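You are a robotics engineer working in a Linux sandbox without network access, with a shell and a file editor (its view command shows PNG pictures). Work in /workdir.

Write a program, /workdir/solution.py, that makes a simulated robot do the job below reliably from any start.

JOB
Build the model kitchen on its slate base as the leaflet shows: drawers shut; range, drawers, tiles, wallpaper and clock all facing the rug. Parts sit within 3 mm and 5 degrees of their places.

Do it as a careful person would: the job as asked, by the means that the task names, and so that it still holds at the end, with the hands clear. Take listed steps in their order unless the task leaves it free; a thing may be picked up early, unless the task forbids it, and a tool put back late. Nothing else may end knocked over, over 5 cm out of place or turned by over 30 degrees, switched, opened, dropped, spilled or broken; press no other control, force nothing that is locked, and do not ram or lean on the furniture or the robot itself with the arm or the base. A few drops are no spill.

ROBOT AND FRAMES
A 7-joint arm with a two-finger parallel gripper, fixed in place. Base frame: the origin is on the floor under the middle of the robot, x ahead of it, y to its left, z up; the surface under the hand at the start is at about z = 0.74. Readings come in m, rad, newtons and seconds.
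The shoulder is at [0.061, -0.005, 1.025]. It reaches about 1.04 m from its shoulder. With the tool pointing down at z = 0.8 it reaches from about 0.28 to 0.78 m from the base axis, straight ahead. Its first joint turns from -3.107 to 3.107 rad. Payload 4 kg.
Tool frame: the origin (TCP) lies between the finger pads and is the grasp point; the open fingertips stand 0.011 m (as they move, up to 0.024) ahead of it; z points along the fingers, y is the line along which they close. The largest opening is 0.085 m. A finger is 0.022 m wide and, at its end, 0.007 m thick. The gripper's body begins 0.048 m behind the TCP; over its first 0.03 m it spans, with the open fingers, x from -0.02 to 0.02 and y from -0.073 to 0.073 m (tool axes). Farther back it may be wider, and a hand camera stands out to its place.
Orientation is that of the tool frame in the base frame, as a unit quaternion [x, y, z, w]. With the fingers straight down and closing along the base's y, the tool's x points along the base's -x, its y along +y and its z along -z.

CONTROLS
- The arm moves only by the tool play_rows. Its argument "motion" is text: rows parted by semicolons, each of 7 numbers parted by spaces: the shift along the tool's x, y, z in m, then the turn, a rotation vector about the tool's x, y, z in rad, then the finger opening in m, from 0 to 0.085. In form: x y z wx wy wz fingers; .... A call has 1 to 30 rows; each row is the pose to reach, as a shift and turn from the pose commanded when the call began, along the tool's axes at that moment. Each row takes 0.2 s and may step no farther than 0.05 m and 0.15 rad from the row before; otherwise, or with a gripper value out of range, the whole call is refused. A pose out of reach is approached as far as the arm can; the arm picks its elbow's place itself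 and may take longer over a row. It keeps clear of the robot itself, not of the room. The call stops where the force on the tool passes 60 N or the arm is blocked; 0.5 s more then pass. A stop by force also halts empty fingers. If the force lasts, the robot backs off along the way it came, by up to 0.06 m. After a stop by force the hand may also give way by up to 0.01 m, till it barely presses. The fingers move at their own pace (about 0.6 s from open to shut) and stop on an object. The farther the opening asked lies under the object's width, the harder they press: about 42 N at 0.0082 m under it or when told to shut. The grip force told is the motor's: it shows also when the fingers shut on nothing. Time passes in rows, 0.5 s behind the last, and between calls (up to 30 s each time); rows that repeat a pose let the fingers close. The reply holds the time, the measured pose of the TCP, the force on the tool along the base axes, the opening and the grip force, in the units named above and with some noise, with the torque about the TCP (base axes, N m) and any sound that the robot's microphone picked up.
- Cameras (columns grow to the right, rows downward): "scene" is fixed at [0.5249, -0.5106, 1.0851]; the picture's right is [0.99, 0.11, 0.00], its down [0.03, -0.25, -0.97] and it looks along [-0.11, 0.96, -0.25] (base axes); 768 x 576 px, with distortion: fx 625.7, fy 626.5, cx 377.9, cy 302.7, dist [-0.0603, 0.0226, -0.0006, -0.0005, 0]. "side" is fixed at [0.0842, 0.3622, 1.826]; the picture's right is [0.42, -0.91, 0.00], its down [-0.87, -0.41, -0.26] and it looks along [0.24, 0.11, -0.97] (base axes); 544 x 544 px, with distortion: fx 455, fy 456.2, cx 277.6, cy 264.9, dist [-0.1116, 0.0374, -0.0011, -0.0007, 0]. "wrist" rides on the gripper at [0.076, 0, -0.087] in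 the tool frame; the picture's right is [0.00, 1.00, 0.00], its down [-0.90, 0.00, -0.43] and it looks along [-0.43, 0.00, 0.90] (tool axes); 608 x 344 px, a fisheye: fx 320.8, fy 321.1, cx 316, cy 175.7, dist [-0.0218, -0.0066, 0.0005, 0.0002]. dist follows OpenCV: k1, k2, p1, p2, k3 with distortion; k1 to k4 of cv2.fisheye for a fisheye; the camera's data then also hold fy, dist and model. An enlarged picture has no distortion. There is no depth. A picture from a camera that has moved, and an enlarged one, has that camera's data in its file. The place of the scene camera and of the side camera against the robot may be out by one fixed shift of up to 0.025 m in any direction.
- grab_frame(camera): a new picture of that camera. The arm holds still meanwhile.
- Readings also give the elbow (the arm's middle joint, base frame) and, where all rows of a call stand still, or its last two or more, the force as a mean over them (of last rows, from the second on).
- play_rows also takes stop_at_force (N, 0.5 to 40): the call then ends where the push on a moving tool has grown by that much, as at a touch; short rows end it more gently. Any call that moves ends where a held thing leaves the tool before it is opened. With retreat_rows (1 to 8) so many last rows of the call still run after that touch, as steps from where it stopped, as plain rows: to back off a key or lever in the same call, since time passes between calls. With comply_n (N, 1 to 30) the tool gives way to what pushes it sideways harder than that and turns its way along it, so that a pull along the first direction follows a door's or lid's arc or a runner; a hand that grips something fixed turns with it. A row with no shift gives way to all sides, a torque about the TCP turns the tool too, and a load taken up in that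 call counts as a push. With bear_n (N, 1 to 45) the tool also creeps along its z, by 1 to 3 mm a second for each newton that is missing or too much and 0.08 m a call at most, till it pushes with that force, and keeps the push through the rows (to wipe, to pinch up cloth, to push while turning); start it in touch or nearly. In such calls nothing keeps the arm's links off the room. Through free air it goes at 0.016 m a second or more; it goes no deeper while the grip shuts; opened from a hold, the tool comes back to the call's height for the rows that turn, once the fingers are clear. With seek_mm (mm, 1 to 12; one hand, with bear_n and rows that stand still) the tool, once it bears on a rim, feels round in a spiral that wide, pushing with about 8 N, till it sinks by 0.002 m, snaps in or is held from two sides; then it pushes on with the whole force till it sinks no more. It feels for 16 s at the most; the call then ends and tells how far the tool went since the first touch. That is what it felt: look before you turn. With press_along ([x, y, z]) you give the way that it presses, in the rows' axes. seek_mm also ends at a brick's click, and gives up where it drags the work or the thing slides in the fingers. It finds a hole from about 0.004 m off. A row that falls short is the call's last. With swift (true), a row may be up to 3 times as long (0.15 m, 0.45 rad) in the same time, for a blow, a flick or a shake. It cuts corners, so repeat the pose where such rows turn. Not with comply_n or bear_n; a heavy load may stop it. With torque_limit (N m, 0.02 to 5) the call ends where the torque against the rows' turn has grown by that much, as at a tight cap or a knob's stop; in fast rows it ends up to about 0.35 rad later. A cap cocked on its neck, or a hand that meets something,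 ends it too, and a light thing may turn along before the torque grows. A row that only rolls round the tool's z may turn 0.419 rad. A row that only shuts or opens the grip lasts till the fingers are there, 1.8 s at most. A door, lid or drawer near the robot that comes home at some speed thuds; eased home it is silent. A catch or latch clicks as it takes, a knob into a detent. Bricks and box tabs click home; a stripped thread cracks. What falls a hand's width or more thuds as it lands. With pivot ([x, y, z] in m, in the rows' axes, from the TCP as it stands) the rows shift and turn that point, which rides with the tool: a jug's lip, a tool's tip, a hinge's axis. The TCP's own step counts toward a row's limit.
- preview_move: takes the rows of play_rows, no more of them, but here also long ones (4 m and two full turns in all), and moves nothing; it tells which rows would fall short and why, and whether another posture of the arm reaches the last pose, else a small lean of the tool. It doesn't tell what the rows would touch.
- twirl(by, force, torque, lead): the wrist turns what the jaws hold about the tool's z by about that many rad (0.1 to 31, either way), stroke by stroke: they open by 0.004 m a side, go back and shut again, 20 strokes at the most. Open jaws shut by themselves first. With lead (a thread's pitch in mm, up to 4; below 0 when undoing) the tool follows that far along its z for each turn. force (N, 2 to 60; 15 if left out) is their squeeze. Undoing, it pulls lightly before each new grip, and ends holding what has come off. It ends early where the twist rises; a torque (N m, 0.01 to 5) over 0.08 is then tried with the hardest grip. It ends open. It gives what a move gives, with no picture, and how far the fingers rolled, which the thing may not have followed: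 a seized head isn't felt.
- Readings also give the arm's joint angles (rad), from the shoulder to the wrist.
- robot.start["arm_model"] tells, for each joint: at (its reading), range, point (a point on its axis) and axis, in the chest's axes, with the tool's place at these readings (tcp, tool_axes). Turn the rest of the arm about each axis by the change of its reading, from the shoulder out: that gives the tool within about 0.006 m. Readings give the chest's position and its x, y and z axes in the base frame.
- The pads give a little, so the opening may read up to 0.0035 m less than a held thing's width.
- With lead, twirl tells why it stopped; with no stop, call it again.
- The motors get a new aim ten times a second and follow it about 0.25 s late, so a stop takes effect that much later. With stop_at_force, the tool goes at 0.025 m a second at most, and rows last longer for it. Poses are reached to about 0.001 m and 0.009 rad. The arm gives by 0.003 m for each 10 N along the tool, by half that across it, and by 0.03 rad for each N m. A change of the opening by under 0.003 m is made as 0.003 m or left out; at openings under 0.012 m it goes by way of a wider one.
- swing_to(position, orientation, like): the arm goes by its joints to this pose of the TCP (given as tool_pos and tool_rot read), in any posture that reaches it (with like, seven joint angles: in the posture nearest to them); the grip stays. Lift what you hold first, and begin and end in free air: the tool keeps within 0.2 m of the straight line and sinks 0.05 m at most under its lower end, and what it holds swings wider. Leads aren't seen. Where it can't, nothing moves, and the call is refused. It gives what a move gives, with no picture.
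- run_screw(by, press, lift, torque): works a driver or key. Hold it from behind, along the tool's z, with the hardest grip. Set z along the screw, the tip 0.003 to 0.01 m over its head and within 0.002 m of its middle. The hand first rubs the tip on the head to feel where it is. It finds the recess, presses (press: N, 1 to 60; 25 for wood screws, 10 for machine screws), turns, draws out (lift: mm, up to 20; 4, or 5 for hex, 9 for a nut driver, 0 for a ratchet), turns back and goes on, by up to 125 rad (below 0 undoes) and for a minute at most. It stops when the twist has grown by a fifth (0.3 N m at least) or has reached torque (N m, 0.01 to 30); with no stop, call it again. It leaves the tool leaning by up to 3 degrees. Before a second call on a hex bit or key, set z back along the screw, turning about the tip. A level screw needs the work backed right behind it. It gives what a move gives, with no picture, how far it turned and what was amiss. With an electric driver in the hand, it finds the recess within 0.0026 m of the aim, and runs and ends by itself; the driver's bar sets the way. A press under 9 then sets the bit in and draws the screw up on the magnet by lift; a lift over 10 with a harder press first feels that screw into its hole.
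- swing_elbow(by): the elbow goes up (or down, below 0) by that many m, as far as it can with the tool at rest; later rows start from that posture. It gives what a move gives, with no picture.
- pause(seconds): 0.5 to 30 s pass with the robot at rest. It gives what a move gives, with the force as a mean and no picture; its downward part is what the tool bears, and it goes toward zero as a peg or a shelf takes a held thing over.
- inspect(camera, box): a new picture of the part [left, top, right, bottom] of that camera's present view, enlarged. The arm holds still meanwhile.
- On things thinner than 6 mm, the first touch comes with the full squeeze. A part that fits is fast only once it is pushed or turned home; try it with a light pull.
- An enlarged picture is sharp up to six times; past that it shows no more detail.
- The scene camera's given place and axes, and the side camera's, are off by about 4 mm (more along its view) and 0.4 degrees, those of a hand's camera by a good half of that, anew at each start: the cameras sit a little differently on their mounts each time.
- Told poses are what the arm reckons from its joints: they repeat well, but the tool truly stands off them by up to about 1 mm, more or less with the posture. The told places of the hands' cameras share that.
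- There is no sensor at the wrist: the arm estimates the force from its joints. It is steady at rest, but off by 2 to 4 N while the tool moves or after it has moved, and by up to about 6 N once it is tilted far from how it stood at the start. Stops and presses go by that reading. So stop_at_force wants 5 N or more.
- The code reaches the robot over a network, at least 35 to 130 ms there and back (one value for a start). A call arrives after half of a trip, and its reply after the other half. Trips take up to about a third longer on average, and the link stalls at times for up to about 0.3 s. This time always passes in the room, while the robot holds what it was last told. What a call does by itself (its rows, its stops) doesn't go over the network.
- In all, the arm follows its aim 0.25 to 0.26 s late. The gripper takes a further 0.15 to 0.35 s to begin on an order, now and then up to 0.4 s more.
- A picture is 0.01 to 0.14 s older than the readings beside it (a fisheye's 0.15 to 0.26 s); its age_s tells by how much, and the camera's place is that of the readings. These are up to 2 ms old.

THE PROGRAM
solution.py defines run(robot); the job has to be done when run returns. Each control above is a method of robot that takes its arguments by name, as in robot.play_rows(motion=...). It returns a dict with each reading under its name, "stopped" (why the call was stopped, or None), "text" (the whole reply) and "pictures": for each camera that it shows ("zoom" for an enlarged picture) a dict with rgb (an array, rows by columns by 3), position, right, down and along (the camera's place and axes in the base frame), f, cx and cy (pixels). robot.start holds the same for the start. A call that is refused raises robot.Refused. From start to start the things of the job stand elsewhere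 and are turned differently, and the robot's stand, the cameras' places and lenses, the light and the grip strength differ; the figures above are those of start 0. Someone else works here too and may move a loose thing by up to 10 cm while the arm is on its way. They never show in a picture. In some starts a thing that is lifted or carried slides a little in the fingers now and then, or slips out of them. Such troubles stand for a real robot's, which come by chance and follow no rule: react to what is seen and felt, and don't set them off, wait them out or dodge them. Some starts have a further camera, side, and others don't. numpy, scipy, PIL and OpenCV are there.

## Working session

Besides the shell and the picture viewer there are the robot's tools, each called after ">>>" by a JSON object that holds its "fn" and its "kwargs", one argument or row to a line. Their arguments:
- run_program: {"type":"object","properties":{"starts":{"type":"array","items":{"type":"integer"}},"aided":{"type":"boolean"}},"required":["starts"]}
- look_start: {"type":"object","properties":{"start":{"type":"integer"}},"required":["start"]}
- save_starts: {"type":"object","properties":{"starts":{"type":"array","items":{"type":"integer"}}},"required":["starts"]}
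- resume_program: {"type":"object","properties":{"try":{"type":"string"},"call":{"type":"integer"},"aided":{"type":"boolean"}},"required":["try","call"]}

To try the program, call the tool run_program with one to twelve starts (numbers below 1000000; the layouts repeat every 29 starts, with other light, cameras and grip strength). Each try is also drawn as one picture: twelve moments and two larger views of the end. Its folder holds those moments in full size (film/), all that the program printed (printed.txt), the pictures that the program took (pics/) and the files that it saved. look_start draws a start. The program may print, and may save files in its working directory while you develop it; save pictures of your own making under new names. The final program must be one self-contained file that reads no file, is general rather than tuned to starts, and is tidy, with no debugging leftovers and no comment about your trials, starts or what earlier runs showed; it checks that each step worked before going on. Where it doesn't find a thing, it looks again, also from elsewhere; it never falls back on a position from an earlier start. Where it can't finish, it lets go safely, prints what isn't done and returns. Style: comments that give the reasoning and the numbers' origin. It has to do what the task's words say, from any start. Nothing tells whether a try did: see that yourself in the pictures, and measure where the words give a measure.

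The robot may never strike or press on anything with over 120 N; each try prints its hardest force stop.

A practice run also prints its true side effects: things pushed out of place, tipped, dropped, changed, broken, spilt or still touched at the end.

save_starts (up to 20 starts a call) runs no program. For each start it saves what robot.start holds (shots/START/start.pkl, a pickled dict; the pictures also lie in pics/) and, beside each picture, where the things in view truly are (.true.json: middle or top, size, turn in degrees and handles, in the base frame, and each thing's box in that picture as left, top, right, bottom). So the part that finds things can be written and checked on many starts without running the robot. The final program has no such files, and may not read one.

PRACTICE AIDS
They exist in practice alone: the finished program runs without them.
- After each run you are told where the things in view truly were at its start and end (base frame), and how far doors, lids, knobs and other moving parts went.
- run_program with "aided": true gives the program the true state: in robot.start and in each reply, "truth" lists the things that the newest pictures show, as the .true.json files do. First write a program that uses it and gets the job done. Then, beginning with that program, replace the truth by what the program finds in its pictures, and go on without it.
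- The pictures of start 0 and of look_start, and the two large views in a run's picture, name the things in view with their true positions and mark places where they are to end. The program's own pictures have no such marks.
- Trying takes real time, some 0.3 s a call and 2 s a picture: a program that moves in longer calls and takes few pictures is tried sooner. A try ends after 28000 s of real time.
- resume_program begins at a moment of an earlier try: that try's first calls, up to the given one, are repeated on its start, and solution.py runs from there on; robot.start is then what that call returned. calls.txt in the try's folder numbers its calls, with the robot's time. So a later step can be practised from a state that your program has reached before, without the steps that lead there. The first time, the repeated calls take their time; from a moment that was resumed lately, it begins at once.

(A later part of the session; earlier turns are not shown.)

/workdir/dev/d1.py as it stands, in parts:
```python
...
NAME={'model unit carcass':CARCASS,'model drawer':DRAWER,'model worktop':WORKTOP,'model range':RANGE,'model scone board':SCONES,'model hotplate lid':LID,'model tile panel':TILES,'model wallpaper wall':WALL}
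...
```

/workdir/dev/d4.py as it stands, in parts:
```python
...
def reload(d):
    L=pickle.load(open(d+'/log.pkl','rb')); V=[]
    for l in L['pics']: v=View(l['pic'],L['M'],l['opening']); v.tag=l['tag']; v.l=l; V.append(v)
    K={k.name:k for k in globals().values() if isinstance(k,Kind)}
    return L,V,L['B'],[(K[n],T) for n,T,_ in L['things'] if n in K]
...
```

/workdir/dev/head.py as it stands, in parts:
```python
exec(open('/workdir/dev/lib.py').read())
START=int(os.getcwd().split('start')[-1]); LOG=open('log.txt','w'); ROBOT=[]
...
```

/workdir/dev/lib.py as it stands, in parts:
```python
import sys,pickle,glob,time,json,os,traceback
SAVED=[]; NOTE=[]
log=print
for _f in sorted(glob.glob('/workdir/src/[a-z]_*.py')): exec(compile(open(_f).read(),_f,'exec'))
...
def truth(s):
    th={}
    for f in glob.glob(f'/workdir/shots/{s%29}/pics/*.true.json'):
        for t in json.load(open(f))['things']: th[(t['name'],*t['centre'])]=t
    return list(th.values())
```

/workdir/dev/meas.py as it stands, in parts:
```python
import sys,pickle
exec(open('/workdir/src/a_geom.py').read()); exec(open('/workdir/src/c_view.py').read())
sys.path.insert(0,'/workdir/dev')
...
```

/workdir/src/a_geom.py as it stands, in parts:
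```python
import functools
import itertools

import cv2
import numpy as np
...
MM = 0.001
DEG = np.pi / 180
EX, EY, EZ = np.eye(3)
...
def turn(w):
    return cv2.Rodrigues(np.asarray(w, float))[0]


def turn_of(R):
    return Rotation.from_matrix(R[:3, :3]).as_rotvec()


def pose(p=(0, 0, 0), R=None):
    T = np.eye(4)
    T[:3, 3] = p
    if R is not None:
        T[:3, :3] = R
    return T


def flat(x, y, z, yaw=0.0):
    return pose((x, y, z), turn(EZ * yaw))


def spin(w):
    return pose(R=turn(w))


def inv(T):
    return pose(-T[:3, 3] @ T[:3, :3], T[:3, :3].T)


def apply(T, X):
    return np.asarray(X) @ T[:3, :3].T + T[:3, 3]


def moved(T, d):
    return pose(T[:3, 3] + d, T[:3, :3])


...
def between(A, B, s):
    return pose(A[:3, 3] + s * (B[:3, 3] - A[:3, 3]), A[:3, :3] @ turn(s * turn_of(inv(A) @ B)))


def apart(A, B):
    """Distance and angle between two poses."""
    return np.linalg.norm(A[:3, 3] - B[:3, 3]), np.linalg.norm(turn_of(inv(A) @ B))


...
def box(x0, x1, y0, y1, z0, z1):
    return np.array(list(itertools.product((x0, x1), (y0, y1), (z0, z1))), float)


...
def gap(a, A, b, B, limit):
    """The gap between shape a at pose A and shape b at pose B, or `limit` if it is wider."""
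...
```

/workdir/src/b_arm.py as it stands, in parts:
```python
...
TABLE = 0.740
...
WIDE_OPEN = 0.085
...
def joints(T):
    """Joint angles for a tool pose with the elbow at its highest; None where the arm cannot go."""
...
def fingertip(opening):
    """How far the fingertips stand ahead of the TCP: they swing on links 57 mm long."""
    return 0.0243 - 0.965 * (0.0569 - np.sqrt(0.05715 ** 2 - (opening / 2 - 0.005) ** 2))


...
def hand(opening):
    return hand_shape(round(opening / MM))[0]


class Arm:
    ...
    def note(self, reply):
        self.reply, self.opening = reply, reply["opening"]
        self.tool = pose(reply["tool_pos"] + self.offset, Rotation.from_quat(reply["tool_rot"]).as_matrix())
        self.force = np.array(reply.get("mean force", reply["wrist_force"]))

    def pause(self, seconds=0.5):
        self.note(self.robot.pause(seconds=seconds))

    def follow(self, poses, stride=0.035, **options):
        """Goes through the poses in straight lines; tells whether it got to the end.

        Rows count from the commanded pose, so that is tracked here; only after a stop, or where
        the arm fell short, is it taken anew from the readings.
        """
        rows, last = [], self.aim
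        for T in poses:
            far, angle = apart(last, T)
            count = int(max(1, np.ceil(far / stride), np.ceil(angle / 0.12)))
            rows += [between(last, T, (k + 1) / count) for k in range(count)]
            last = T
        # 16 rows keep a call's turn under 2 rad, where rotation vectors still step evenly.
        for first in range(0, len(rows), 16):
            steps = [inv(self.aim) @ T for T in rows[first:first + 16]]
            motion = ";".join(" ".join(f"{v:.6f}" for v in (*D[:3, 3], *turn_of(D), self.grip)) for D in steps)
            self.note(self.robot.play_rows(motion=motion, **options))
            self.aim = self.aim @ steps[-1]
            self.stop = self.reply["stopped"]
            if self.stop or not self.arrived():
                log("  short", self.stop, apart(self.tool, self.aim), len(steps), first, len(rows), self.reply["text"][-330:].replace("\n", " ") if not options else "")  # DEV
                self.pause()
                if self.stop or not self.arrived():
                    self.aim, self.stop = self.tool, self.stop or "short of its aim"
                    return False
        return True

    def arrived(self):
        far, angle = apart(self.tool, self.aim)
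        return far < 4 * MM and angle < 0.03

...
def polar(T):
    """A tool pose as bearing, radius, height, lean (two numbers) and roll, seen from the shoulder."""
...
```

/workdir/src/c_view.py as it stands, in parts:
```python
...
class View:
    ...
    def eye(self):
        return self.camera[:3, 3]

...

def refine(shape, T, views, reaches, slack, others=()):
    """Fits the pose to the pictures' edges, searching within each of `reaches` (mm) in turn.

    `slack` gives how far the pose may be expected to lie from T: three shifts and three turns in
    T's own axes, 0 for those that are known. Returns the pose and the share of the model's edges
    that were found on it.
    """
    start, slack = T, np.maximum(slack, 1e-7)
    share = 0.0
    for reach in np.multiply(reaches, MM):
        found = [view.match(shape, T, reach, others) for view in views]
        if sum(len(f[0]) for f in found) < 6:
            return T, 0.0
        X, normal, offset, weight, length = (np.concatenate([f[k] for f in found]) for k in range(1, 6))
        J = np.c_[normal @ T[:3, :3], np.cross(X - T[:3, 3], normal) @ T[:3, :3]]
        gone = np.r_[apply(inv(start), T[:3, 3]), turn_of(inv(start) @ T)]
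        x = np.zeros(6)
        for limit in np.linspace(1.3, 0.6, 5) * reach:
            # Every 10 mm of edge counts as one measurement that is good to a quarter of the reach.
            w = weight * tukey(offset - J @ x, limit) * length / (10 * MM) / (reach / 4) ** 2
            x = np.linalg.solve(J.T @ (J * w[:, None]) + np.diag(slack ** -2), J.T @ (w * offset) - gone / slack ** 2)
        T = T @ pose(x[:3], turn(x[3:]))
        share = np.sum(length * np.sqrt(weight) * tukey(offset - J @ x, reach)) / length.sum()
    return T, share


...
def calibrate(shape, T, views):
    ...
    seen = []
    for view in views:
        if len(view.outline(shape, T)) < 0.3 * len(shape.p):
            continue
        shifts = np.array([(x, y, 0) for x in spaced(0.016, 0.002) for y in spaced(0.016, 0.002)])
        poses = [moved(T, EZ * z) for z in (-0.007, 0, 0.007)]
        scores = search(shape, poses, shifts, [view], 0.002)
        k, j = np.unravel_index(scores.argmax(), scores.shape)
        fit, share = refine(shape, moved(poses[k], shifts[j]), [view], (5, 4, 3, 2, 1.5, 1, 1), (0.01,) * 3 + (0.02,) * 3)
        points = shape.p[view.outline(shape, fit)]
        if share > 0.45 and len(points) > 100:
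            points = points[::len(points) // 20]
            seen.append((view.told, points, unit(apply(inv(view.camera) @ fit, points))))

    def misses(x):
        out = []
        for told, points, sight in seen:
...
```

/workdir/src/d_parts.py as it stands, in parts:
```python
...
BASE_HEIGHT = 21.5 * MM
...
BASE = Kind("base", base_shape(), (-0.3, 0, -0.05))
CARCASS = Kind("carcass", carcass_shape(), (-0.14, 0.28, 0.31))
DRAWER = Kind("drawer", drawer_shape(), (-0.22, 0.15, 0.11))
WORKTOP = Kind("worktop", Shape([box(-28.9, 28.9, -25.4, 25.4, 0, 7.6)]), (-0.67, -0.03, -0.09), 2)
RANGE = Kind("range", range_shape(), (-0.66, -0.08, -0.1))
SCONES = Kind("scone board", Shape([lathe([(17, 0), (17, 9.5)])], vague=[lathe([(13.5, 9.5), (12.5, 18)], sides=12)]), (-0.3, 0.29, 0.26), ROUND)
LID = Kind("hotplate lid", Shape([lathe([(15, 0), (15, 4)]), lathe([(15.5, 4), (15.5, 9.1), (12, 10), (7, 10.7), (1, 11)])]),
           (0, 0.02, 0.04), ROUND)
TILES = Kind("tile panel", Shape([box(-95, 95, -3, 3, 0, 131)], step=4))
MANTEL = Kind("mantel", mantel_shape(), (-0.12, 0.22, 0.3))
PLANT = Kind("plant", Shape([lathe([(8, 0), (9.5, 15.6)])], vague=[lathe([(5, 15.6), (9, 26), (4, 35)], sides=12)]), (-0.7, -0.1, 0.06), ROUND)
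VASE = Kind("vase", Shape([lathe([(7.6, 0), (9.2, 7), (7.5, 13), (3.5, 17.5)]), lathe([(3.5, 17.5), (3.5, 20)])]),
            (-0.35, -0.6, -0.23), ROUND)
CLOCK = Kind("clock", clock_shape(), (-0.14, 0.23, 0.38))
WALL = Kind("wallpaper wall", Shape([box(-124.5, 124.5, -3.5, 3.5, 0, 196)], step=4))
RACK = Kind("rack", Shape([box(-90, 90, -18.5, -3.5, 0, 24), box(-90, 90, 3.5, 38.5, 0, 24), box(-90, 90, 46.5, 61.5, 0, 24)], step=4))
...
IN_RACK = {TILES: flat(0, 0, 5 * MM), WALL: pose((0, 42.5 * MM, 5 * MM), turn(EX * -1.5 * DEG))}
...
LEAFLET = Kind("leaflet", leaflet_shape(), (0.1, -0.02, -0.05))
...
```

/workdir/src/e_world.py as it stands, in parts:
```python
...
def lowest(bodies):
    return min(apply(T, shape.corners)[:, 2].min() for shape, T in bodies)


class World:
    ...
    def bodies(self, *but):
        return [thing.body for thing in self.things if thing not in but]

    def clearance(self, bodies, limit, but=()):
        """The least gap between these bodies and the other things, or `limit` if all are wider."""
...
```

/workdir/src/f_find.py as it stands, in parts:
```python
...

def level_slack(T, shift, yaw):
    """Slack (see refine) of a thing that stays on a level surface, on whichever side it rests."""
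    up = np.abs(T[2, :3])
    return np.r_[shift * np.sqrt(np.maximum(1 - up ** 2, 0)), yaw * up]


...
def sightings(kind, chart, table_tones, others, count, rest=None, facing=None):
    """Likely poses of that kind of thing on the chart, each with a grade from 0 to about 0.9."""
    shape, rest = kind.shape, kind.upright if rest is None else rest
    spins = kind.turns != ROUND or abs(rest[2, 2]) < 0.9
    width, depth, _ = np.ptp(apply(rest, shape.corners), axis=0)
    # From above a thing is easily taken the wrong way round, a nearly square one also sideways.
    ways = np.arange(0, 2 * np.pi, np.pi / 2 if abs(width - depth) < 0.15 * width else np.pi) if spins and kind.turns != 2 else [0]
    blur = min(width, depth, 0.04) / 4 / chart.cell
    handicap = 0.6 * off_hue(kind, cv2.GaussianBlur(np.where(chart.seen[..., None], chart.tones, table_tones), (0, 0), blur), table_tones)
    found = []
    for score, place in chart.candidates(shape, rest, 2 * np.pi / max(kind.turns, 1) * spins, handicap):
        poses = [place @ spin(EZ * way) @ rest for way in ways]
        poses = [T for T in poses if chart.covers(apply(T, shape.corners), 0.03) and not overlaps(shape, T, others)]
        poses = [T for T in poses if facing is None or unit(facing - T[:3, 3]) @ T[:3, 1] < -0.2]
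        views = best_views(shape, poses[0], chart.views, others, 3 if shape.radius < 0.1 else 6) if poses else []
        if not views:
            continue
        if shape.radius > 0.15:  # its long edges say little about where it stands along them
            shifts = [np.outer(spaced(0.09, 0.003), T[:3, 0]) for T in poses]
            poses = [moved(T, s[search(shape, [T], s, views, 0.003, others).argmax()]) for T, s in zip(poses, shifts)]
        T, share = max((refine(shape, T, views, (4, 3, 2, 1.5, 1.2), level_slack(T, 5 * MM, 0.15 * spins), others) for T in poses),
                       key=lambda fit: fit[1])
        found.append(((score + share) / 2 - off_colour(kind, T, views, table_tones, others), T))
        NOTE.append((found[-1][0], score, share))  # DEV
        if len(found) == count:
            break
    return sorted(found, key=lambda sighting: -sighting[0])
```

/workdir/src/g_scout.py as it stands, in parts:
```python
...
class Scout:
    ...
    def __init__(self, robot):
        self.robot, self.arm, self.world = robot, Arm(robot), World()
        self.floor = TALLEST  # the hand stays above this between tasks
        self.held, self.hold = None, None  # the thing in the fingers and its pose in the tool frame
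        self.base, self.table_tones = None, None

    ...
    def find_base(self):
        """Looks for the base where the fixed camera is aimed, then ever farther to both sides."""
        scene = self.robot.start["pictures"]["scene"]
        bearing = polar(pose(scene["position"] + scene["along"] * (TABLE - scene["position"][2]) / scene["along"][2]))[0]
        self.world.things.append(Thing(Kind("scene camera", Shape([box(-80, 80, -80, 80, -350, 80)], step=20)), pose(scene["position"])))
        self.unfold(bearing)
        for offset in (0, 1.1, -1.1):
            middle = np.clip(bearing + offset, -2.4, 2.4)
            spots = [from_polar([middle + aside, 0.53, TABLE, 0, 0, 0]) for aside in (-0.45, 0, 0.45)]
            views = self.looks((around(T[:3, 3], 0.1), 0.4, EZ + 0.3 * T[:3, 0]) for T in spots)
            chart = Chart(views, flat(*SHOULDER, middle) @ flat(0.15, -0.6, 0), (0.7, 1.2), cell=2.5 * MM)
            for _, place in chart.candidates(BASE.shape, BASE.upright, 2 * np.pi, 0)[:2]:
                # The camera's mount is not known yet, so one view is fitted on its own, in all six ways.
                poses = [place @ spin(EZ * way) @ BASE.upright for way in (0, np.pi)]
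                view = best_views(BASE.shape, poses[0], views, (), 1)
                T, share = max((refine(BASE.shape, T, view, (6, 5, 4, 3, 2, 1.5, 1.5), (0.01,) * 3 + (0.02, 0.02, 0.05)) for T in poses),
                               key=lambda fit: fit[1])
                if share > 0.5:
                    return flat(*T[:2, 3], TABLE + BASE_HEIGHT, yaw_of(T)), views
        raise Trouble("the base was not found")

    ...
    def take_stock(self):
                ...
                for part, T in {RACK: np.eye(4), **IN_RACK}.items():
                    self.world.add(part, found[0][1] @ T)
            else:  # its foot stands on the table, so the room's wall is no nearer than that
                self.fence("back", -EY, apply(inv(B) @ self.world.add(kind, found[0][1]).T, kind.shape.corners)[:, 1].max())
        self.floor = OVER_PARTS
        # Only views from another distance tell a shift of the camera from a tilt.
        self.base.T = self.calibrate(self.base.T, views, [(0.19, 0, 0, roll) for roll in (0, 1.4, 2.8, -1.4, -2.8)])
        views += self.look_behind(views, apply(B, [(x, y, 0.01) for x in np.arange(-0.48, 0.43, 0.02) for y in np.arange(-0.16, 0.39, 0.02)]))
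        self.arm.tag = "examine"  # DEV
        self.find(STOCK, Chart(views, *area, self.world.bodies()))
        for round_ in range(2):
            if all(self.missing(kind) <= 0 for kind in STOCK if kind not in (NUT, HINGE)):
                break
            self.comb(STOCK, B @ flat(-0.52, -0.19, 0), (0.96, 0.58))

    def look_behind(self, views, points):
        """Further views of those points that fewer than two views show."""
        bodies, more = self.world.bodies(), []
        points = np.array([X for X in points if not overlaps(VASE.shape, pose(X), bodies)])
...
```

```bash
cd /workdir; python3 - <<'E'
s=open('src/b_arm.py').read()
a=s.index('    def follow('); b=s.index('    def arrived')
s=s[:a]+'''    def follow(self, poses, stride=0.035, pressing=False, **options):
        """Goes through the poses in straight lines; tells whether it got to the end.

        Rows count from the commanded pose, so that is tracked here; only after a stop, or where
        the arm fell short, is it taken anew from the readings. A pressing arm gives like a
        spring and is meant to stay behind its aim.
        """
        rows, last = [], self.aim
        for T in poses:
            far, angle = apart(last, T)
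            count = int(max(1, np.ceil(far / stride), np.ceil(angle / 0.12)))
            rows += [between(last, T, (k + 1) / count) for k in range(count)]
            last = T
        # 16 rows keep a call's turn under 2 rad, where rotation vectors still step evenly.
        for first in range(0, len(rows), 16):
            steps = [inv(self.aim) @ T for T in rows[first:first + 16]]
            motion = ";".join(" ".join(f"{v:.6f}" for v in (*D[:3, 3], *turn_of(D), self.grip)) for D in steps)
            self.note(self.robot.play_rows(motion=motion, **options))
            end = self.aim @ steps[-1]
            self.aim, self.stop = pose(end[:3, 3], turn(turn_of(end))), self.reply["stopped"]
            if self.stop or not (pressing or self.arrived()):
                log("  short", self.stop, np.round(apart(self.tool, self.aim), 4), self.force)  # DEV
                self.pause()
                if self.stop or not self.arrived():
                    self.aim, self.stop = self.tool, self.stop or "short of its aim"
                    return False
        return True

'''+s[b:]
s=s.replace('''        self.force = np.array(reply.get("mean force", reply["wrist_force"]))
''','''        self.force = np.array(reply.get("mean force", reply["wrist_force"]))
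        for key in set(reply) - KNOWN:  # DEV
            log("  REPLY", key, reply[key])  # DEV
''')
open('src/b_arm.py','w').write(s)
s=open('dev/lib.py').read()
s=s.replace("SAVED=[]; NOTE=[]\n","SAVED=[]; NOTE=[]; KNOWN={'time_s','tool_pos','tool_rot','wrist_force','ft_torque','opening','grasp_force','joint angles','elbow','chest position','chest axes','text','pictures','stopped','arm_model','truth','mean force',\"joints allow a turn about the tool's z of\"}\n")
open('dev/lib.py','w').write(s)

s=open('src/c_view.py').read()
s=s.replace('''0 for those that are known. Returns the pose and the share of the model's edges
    that were found on it.
''','''0 for those that are known.
''').replace("            return T, 0.0\n","            return Fit(T, 0.0, 0.0)\n").replace("    return T, share\n","    return Fit(T, share, length.sum())\n").replace("    share = 0.0\n    for reach","    for reach")
s=s.replace('''def refine(''','''class Fit(NamedTuple):
    T: np.ndarray
    share: float  # of the model's edges that were found in the pictures
    length: float  # of the model's edges

    @property
    def evidence(self):
        """Edges found, less what chance would give; unlike the share it grows with the detail explained."""
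        return self.length * (self.share - 0.4)


def refine(''')
s=s.replace("fit, share = refine(","fit, share, _ = refine(")
open('src/c_view.py','w').write(s)
s=open('src/a_geom.py').read()
s=s.replace("import itertools\n","import itertools\nfrom typing import NamedTuple\n")
open('src/a_geom.py','w').write(s)
s=open('src/f_find.py').read()
s=s.replace('''T, share = max((refine(shape, T, views, (4, 3, 2, 1.5, 1.2), level_slack(T, 5 * MM, 0.15 * spins), others) for T in poses),
                       key=lambda fit: fit[1])''','''T, share, _ = max((refine(shape, T, views, (4, 3, 2, 1.5, 1.2), level_slack(T, 5 * MM, 0.15 * spins), others) for T in poses),
                          key=lambda fit: fit.evidence)''')
s=s.replace('''def level_slack(T, shift, yaw):''','''def level_slack(T, shift, yaw, rise=0.0):''').replace("np.r_[shift * np.sqrt(np.maximum(1 - up ** 2, 0)), yaw * up]","np.r_[shift * np.sqrt(np.maximum(1 - up ** 2, 0)) + rise * up, yaw * up]")
open('src/f_find.py','w').write(s)
s=open('src/g_scout.py').read()
s=s.replace("T, share = max((refine(BASE","T, share, _ = max((refine(BASE").replace("                               key=lambda fit: fit[1])","                                  key=lambda fit: fit.share)")
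s=s.replace('''        self.arm.tag = "examine"  # DEV
''','''        self.arm.tag = "examine"  # DEV
''').replace('''0.96, 0.58))
''','''0.96, 0.58))
        # What things stand on is table, and a table is convex.
        feet = np.vstack([apply(T, shape.corners) for shape, T in self.world.bodies()])
        self.table = ConvexHull(feet[feet[:, 2] < TABLE + 0.01, :2]).equations
''').replace("self.base, self.table_tones = None, None","self.base, self.table, self.table_tones = None, None, None").replace("for round_ in range(2)","for _ in range(2)")
open('src/g_scout.py','w').write(s)

s=open('src/d_parts.py').read()
s+='''
# Where the pads may pinch: the closing axis and the block between them (mm). The first is the best.
PINCHES = {
    CARCASS: [(EX, box(-29, 29, -8, 8, 46, 66)), (EY, box(-8, 8, -23.5, 23.5, 45, 68))],
    DRAWER: [(EX, box(-27.3, 27.3, -23.5, -19.5, 2, 16)), (EY, box(-8, 8, -23.5, 23.5, 2, 15)), (EX, box(-24.6, 24.6, -4, 12, 2, 15))],
    WORKTOP: [(EX, box(-28.9, 28.9, -8, 8, 2, 7.6)), (EY, box(-8, 8, -25.4, 25.4, 2, 7.6))],
    RANGE: [(EY, box(x - 8, x + 8, -25.2, 25.5, 48, 70)) for x in (0, -35, 35)],
    SCONES: [(EX, box(-17, 17, -3, 3, 2, 9.5))],
    LID: [(EX, box(-15.5, 15.5, -3, 3, 3, 9))],
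    TILES: [(EY, box(x - 8, x + 8, -3, 3, 120, 131)) for x in (0, -30, 30)],
    MANTEL: [(EY, box(x - 8, x + 8, -9.8, 9.8, 7, 13.6)) for x in (0, -40, 40, -80, 80)],
    PLANT: [(EX, box(-9.5, 9.5, -3, 3, 8, 15.6))],
    VASE: [(EX, box(-9.4, 9.4, -3, 3, 4, 10))],
    CLOCK: [(EY, box(-8, 8, -6.85, 6.85, 2, 7.7)), (EX, box(-14, 14, -5, 5, 16, 24))],
    WALL: [(EY, box(x - 8, x + 8, -3.5, 3.5, 185, 196)) for x in (15, -30, 40)],
}
'''
open('src/d_parts.py','w').write(s)
E
cat > src/h_grasp.py <<'E'


# ---------------------------------------------------------------- choosing a grasp

TIP_CLEARANCE = 1.8 * MM  # over what a part stands on; the tool truly stands up to 1 mm off its told pose
PAD_WIDTH, PAD_LENGTH, PAD_THICKNESS = 22 * MM, 37.5 * MM, 7 * MM


class Grasp(NamedTuple):
    cost: float
    G: np.ndarray  # the tool's pose in the part's frame
    axis: np.ndarray  # the part's axis that the pads close along
    width: float
    openings: tuple  # to come with, the roomiest first
    skew: float  # of the pads against the faces; the part turns by that once it is free to


def grasps(kind, ups, skews=(0,), pinches=None):
    """Ways to take a part that keep the fingertips off what it stands on; `ups` are the part's axes that point up."""
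    found = []
    for number, (axis, block) in enumerate(pinches or PINCHES[kind]):
        lo, hi = block.min(0) * MM, block.max(0) * MM
        middle, width = (lo + hi) / 2, (hi - lo) @ axis
        faces = np.array(list(itertools.product(*(np.linspace(a, b, 2 if k else 5) for a, b, k in zip(lo, hi, axis))))) - middle
        for pitch, skew in itertools.product(np.arange(-180, 180, 7.5) * DEG, skews):
            z = turn(axis * pitch) @ -EZ
            R = np.c_[np.cross(axis, z), axis, z] @ turn(EX * skew)
            lean = max(np.arccos(np.clip(-R[:, 2] @ up, -1, 1)) for up in ups)
            if lean > 61 * DEG:
                continue
            x, y, z = (faces @ R).T
            # A skewed hand dips one fingertip the deeper the wider it opens, so it opens only just enough.
            openings = tuple(min(w, WIDE_OPEN) for w in (np.ptp(y) + np.array([0.012, 0.006]) if skew else width + np.array([0.02, 0.009])))
            aside = np.arange(-12, 13) * MM
            depth = np.full(len(aside), z.max() + 3 * MM)
            for up in ups:
                ux, uy, uz = up @ R
                room = middle @ up - (kind.shape.corners @ up).min() - TIP_CLEARANCE - PAD_WIDTH / 2 * abs(ux)
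                depth = np.minimum(depth, (room + aside * ux - (openings[-1] / 2 + PAD_THICKNESS) * abs(uy)) / -uz)
            inside = np.minimum(PAD_WIDTH / 2 - np.abs(x - aside[:, None]), depth[:, None] - z)
            inside = np.clip(np.minimum(inside, PAD_LENGTH + z - depth[:, None]) / (3 * MM), 0, 1)
            cover = np.minimum(*(inside[:, faces @ axis * side > 0].mean(1) for side in (1, -1)))
            k = np.argmax(cover - 2 * np.abs(aside))
            if cover[k] > 0.15:
                G = pose(middle + R @ [aside[k], 0, depth[k] - fingertip(width)], R)
                cost = 0.6 * lean + 0.5 * (1 - cover[k]) + 0.12 * number + 2 * abs(skew)
                found += [Grasp(cost, G @ spin(EZ * flip), axis, width, openings, -skew if flip else skew) for flip in (0, np.pi)]
    return sorted(found, key=lambda grasp: grasp.cost)


def alike(kind, T):
    """The poses in which the thing looks just as it does in this one."""
    return [T @ spin(EZ * a) for a in np.linspace(0, 2 * np.pi, kind.turns or 24, endpoint=False)]


def strain(T):
    """How near the arm is to its limits there; infinite beyond them."""
    q = joints(T)
    if q is None:
        return np.inf
    return 0.05 * abs(q[6]) + 0.5 * max(abs(q[6]) - 2.6, 0) + 0.5 * max(0.7 - q[3], 0) + max(0.5 - q[5], 0) + max(0.2 - q[1], 0)


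class Plan(NamedTuple):
    cost: float
    grasp: Grasp
    source: np.ndarray  # the part's pose, turned to suit the grasp if it looks the same that way
    target: np.ndarray
    opening: float  # at the source
    release: float  # opening at the target


def easiest(world, thing, poses, grasp, openings, way):
    """Among these poses of the thing, the one where the grasp is easiest to make; `way` lists shifts that the hand comes by."""
    best = np.inf, None, None
    strains = [max(strain(moved(T @ grasp.G, shift)) for shift in (way[0], way[-1])) for T in poses]
    for k in np.argsort(strains):
        for number, opening in enumerate(openings):
            if strains[k] + 0.1 * number >= best[0]:
                break
            hands = [(hand(opening), moved(poses[k] @ grasp.G, shift)) for shift in way]
            if lowest(hands) < TABLE + MM or min(gap(*body, thing.shape, poses[k], MM) for body in hands) < MM:
                continue
            room = world.clearance(hands, 10 * MM, [thing])
            cost = strains[k] + 0.1 * number + 0.6 * (1 - room / (10 * MM))
            if room > 1.2 * MM and cost < best[0]:
                best = cost, poses[k], opening
    return best


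STRAIGHT_UP = np.outer([0, 0.012, 0.025, 0.04, 0.06, 0.085], EZ)


def plan_move(world, thing, source, target, options, way=STRAIGHT_UP):
    """The best of the grasps that suits both ends, or None."""
    best = None
    for grasp in options:
        if best and grasp.cost >= best.cost:
            break
        first = easiest(world, thing, alike(thing.kind, source), grasp, grasp.openings, STRAIGHT_UP)
        if first[1] is None or best and grasp.cost + first[0] >= best.cost:
            continue
        second = easiest(world, thing, alike(thing.kind, target), aligned(grasp), grasp.width + np.array([0.012, 0.006]), way)
        if second[1] is not None and not (best and grasp.cost + first[0] + second[0] >= best.cost):
            best = Plan(grasp.cost + first[0] + second[0], grasp, first[1], second[1], first[2], second[2])
    return best


def aligned(grasp):
    """The grasp as it is once the part has turned flat against the pads."""
    tip = pose(EZ * (fingertip(grasp.width) - 8 * MM))
    return grasp._replace(G=grasp.G @ tip @ spin(EX * -grasp.skew) @ inv(tip), skew=0.0)
E
cat > dev/p1.py <<'E'
exec(open('/workdir/dev/d4.py').read().split("\nif __name__")[0])
L,V,B0,TH=reload('runs/018_start12'); th0=truth(12)
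SEATS={CARCASS:flat(-.097,.0153,0),DRAWER:flat(.097,.0153-.004-.015,.0097),WORKTOP:flat(.097,.013,.0686),RANGE:flat(0,.0132,0),SCONES:flat(-.042,.0134,.0708),LID:flat(.0452,.0134,.0708)}
for s in map(int,sys.argv[1:]):
    th=truth(s); W=World()
    tile=[t for t in th if 'tile' in t['name']][0]
    BB={0:(395.6,439,-45),5:(396.2,369.2,-45),12:(397.6,368,-45),16:(361.5,473.3,-45),10:(492,29,-90),11:(433,404,-45),13:(362,405,-45),23:(466,224,-45),7:(291,402,-45)}[s]
    B=flat(BB[0]*MM,BB[1]*MM,TABLE+BASE_HEIGHT,BB[2]*DEG); W.add(BASE,B); W.add(LEAFLET,B@flat(.11,.2,-BASE_HEIGHT))
    W.fences['back']=-B[:3,1],apply(B,(0,.395,0))
    R=flat(*tile['centre'][:2],TABLE,tile['yaw']*DEG)
    for k,T in {RACK:np.eye(4),**IN_RACK}.items(): W.add(k,R@T)
    for t in th:
        if NAME[t['name']] in SEATS: W.add(NAME[t['name']],flat(*t['centre'][:2],TABLE,t['yaw']*DEG))
    out=[]
    for k in SEATS:
        for t in W.all(k):
            t0=time.time(); p=plan_move(W,t,t.T,B@SEATS[k],grasps(k,[EZ],pinches=PINCHES[k][:1] if k is DRAWER else None)); tag=''
            if not p: p=plan_move(W,t,t.T,B@flat(0,-.04,0),grasps(k,[EZ])); tag='any '
            if not p: p=plan_move(W,t,t.T,B@flat(0,-.04,0),grasps(k,[EZ],np.r_[-32:33:4]*DEG)); tag='skew '
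            out.append(f"{k.name[:4]} r{polar(t.T)[1]:.2f} "+(f"{tag}c{p.cost:.2f} l{np.arccos(-p.grasp.G[2,2])/DEG:.0f} s{p.grasp.skew/DEG:.0f}" if p else 'NONE')+f" {time.time()-t0:.1f}s"); W.things.remove(t)
    print(s,' | '.join(out))
E
python3 dev/p1.py 0 5 12 16 10 13 23 7 2>&1 | tail
```

```text
0 carc r0.44 c0.07 l0 s0 0.1s | carc r0.70 c0.20 l8 s0 0.0s | draw r0.60 c0.22 l0 s0 0.1s | draw r0.57 any c0.71 l0 s0 0.2s | draw r0.43 any c0.71 l0 s0 0.2s | draw r0.41 any c0.74 l0 s0 0.1s | draw r0.70 c0.47 l8 s0 0.0s | draw r0.69 c0.50 l0 s0 0.0s | work r0.58 c0.37 l0 s0 0.1s | work r0.52 c0.17 l0 s0 0.0s | rang r0.64 c0.14 l0 s0 0.0s | scon r0.52 c0.13 l0 s0 0.1s | hotp r0.65 c0.08 l0 s0 0.1s | hotp r0.62 c0.08 l0 s0 0.0s
5 carc r0.37 c0.04 l0 s0 0.0s | carc r0.47 c0.20 l0 s0 0.0s | draw r0.55 c0.30 l0 s0 0.0s | draw r0.63 c0.44 l0 s0 0.0s | draw r0.36 c0.31 l0 s0 0.0s | draw r0.44 c0.14 l0 s0 0.0s | draw r0.59 c0.14 l0 s0 0.0s | draw r0.67 c0.13 l0 s0 0.0s | work r0.60 c0.17 l0 s0 0.0s | work r0.60 c0.26 l0 s0 0.0s | rang r0.85 NONE 0.5s | scon r0.63 c0.13 l0 s0 0.0s | hotp r0.52 c0.07 l0 s0 0.0s | hotp r0.38 c0.16 l0 s0 0.0s
12 carc r0.56 c0.34 l0 s0 0.1s | carc r0.52 c0.03 l0 s0 0.0s | draw r0.37 c0.29 l0 s0 0.0s | draw r0.63 c0.18 l0 s0 0.0s | draw r0.82 NONE 0.3s | draw r0.61 c0.22 l0 s0 0.0s | draw r0.51 c0.21 l0 s0 0.0s | draw r0.51 c0.17 l0 s0 0.0s | work r0.47 c0.17 l0 s0 0.0s | work r0.38 c0.23 l0 s0 0.0s | rang r0.61 c0.13 l0 s0 0.1s | scon r0.47 c0.13 l0 s0 0.0s | hotp r0.50 c0.07 l0 s0 0.0s | hotp r0.62 c0.08 l0 s0 0.0s
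16 carc r0.61 c0.05 l0 s0 0.0s | carc r0.44 c0.09 l0 s0 0.0s | draw r0.51 c0.45 l0 s0 0.1s | draw r0.41 c0.53 l8 s0 0.1s | draw r0.62 c0.21 l0 s0 0.0s | draw r0.50 c0.20 l0 s0 0.0s | draw r0.50 c0.17 l0 s0 0.0s | draw r0.72 c0.17 l0 s0 0.0s | work r0.61 c0.22 l0 s0 0.0s | work r0.48 c0.29 l0 s0 0.0s | rang r0.71 c0.72 l15 s0 0.2s | scon r0.64 c0.13 l0 s0 0.0s | hotp r0.68 c0.09 l0 s0 0.0s | hotp r0.74 c0.33 l15 s0 0.0s
10 carc r0.54 c0.05 l0 s0 0.0s | carc r0.75 skew c0.88 l12 s-12 0.6s | draw r0.35 c0.46 l0 s0 0.1s | draw r0.50 c0.15 l0 s0 0.0s | draw r0.30 c0.45 l0 s0 0.0s | draw r0.38 c0.23 l8 s0 0.0s | draw r0.50 c0.61 l8 s0 0.0s | draw r0.64 c0.10 l0 s0 0.0s | work r0.57 c0.20 l0 s0 0.0s | work r0.40 c0.25 l0 s0 0.0s | rang r0.50 c0.13 l0 s0 0.0s | scon r0.42 c0.13 l0 s0 0.0s | hotp r0.47 c0.07 l0 s0 0.0s | hotp r0.70 c0.31 l8 s0 0.4s
13 carc r0.66 c0.05 l0 s0 0.0s | carc r0.84 NONE 0.8s | draw r0.39 c0.25 l0 s0 0.0s | draw r0.36 c0.31 l0 s0 0.0s | draw r0.50 c0.12 l0 s0 0.0s | draw r0.48 c0.20 l0 s0 0.0s | draw r0.61 c0.21 l0 s0 0.0s | draw r0.61 c0.20 l0 s0 0.0s | work r0.52 c0.18 l0 s0 0.0s | work r0.39 c0.22 l0 s0 0.0s | rang r0.62 c0.12 l0 s0 0.0s | scon r0.55 c0.16 l0 s0 0.0s | hotp r0.75 c0.43 l15 s0 0.1s | hotp r0.51 c0.07 l0 s0 0.0s
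23 carc r0.79 skew c1.16 l30 s-4 0.5s | carc r0.33 c0.15 l0 s0 0.0s | draw r0.56 c0.25 l0 s0 0.0s | draw r0.42 c0.21 l0 s0 0.0s | draw r0.63 c0.24 l0 s0 0.0s | draw r0.49 c0.18 l0 s0 0.0s | draw r0.76 c0.59 l15 s0 0.0s | draw r0.60 c0.20 l0 s0 0.0s | work r0.34 c0.50 l8 s0 0.1s | work r0.49 c0.19 l0 s0 0.0s | rang r0.45 c0.09 l0 s0 0.0s | scon r0.52 c0.13 l0 s0 0.0s | hotp r0.34 c0.20 l8 s0 0.0s | hotp r0.56 c0.24 l0 s0 0.4s
7 carc r0.52 c0.19 l0 s0 0.0s | carc r0.38 c0.06 l0 s0 0.0s | draw r0.40 c0.22 l0 s0 0.0s | draw r0.41 c0.19 l0 s0 0.0s | draw r0.50 c0.18 l0 s0 0.0s | draw r0.33 c0.77 l0 s0 0.1s | draw r0.32 c0.49 l0 s0 0.0s | draw r0.66 c0.22 l0 s0 0.0s | work r0.46 c0.15 l0 s0 0.0s | work r0.54 c0.16 l0 s0 0.0s | rang r0.63 c0.95 l0 s0 0.3s | scon r0.59 c0.13 l0 s0 0.0s | hotp r0.58 c0.08 l0 s0 0.0s | hotp r0.80 c1.08 l30 s0 0.8s
```

```bash
cd /workdir && ls . src dev runs && wc -l src/*.py
```

```text
.:
dev
pics
runs
shots
solution.py
src
start0
view

dev:
MS.pkl
__pycache__
base.py
d1.py
d2.py
d3.py
d4.py
d5.py
d6.py
fit.py
g1.py
head.py
lib.py
m1.py
m2.py
m3.py
m4.py
m5.py
m6.py
meas.py
mont.py
p1.py
rect.py
s1.py
s2.py
sol_stock.py
t1.py
x008.py

runs:
003_start0
004_start0
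005_start0
006_start0
006_start29
006_start58
007_start0
007_start29
008_start0
009_start0
010_start0
011_start0
012_start0
012_start16
013_start0
014_start1
014_start23
015_start10
015_start11
015_start12
015_start13
015_start16
015_start23
015_start5
015_start7
016_start5
017_start0
017_start12
017_start16
017_start5
018_start12
019_start12

src:
a_geom.py
b_arm.py
c_view.py
d_parts.py
e_world.py
f_find.py
g_scout.py
h_grasp.py
  162 src/a_geom.py
  157 src/b_arm.py
  307 src/c_view.py
  128 src/d_parts.py
  147 src/e_world.py
   73 src/f_find.py
  198 src/g_scout.py
  112 src/h_grasp.py
 1284 total
```

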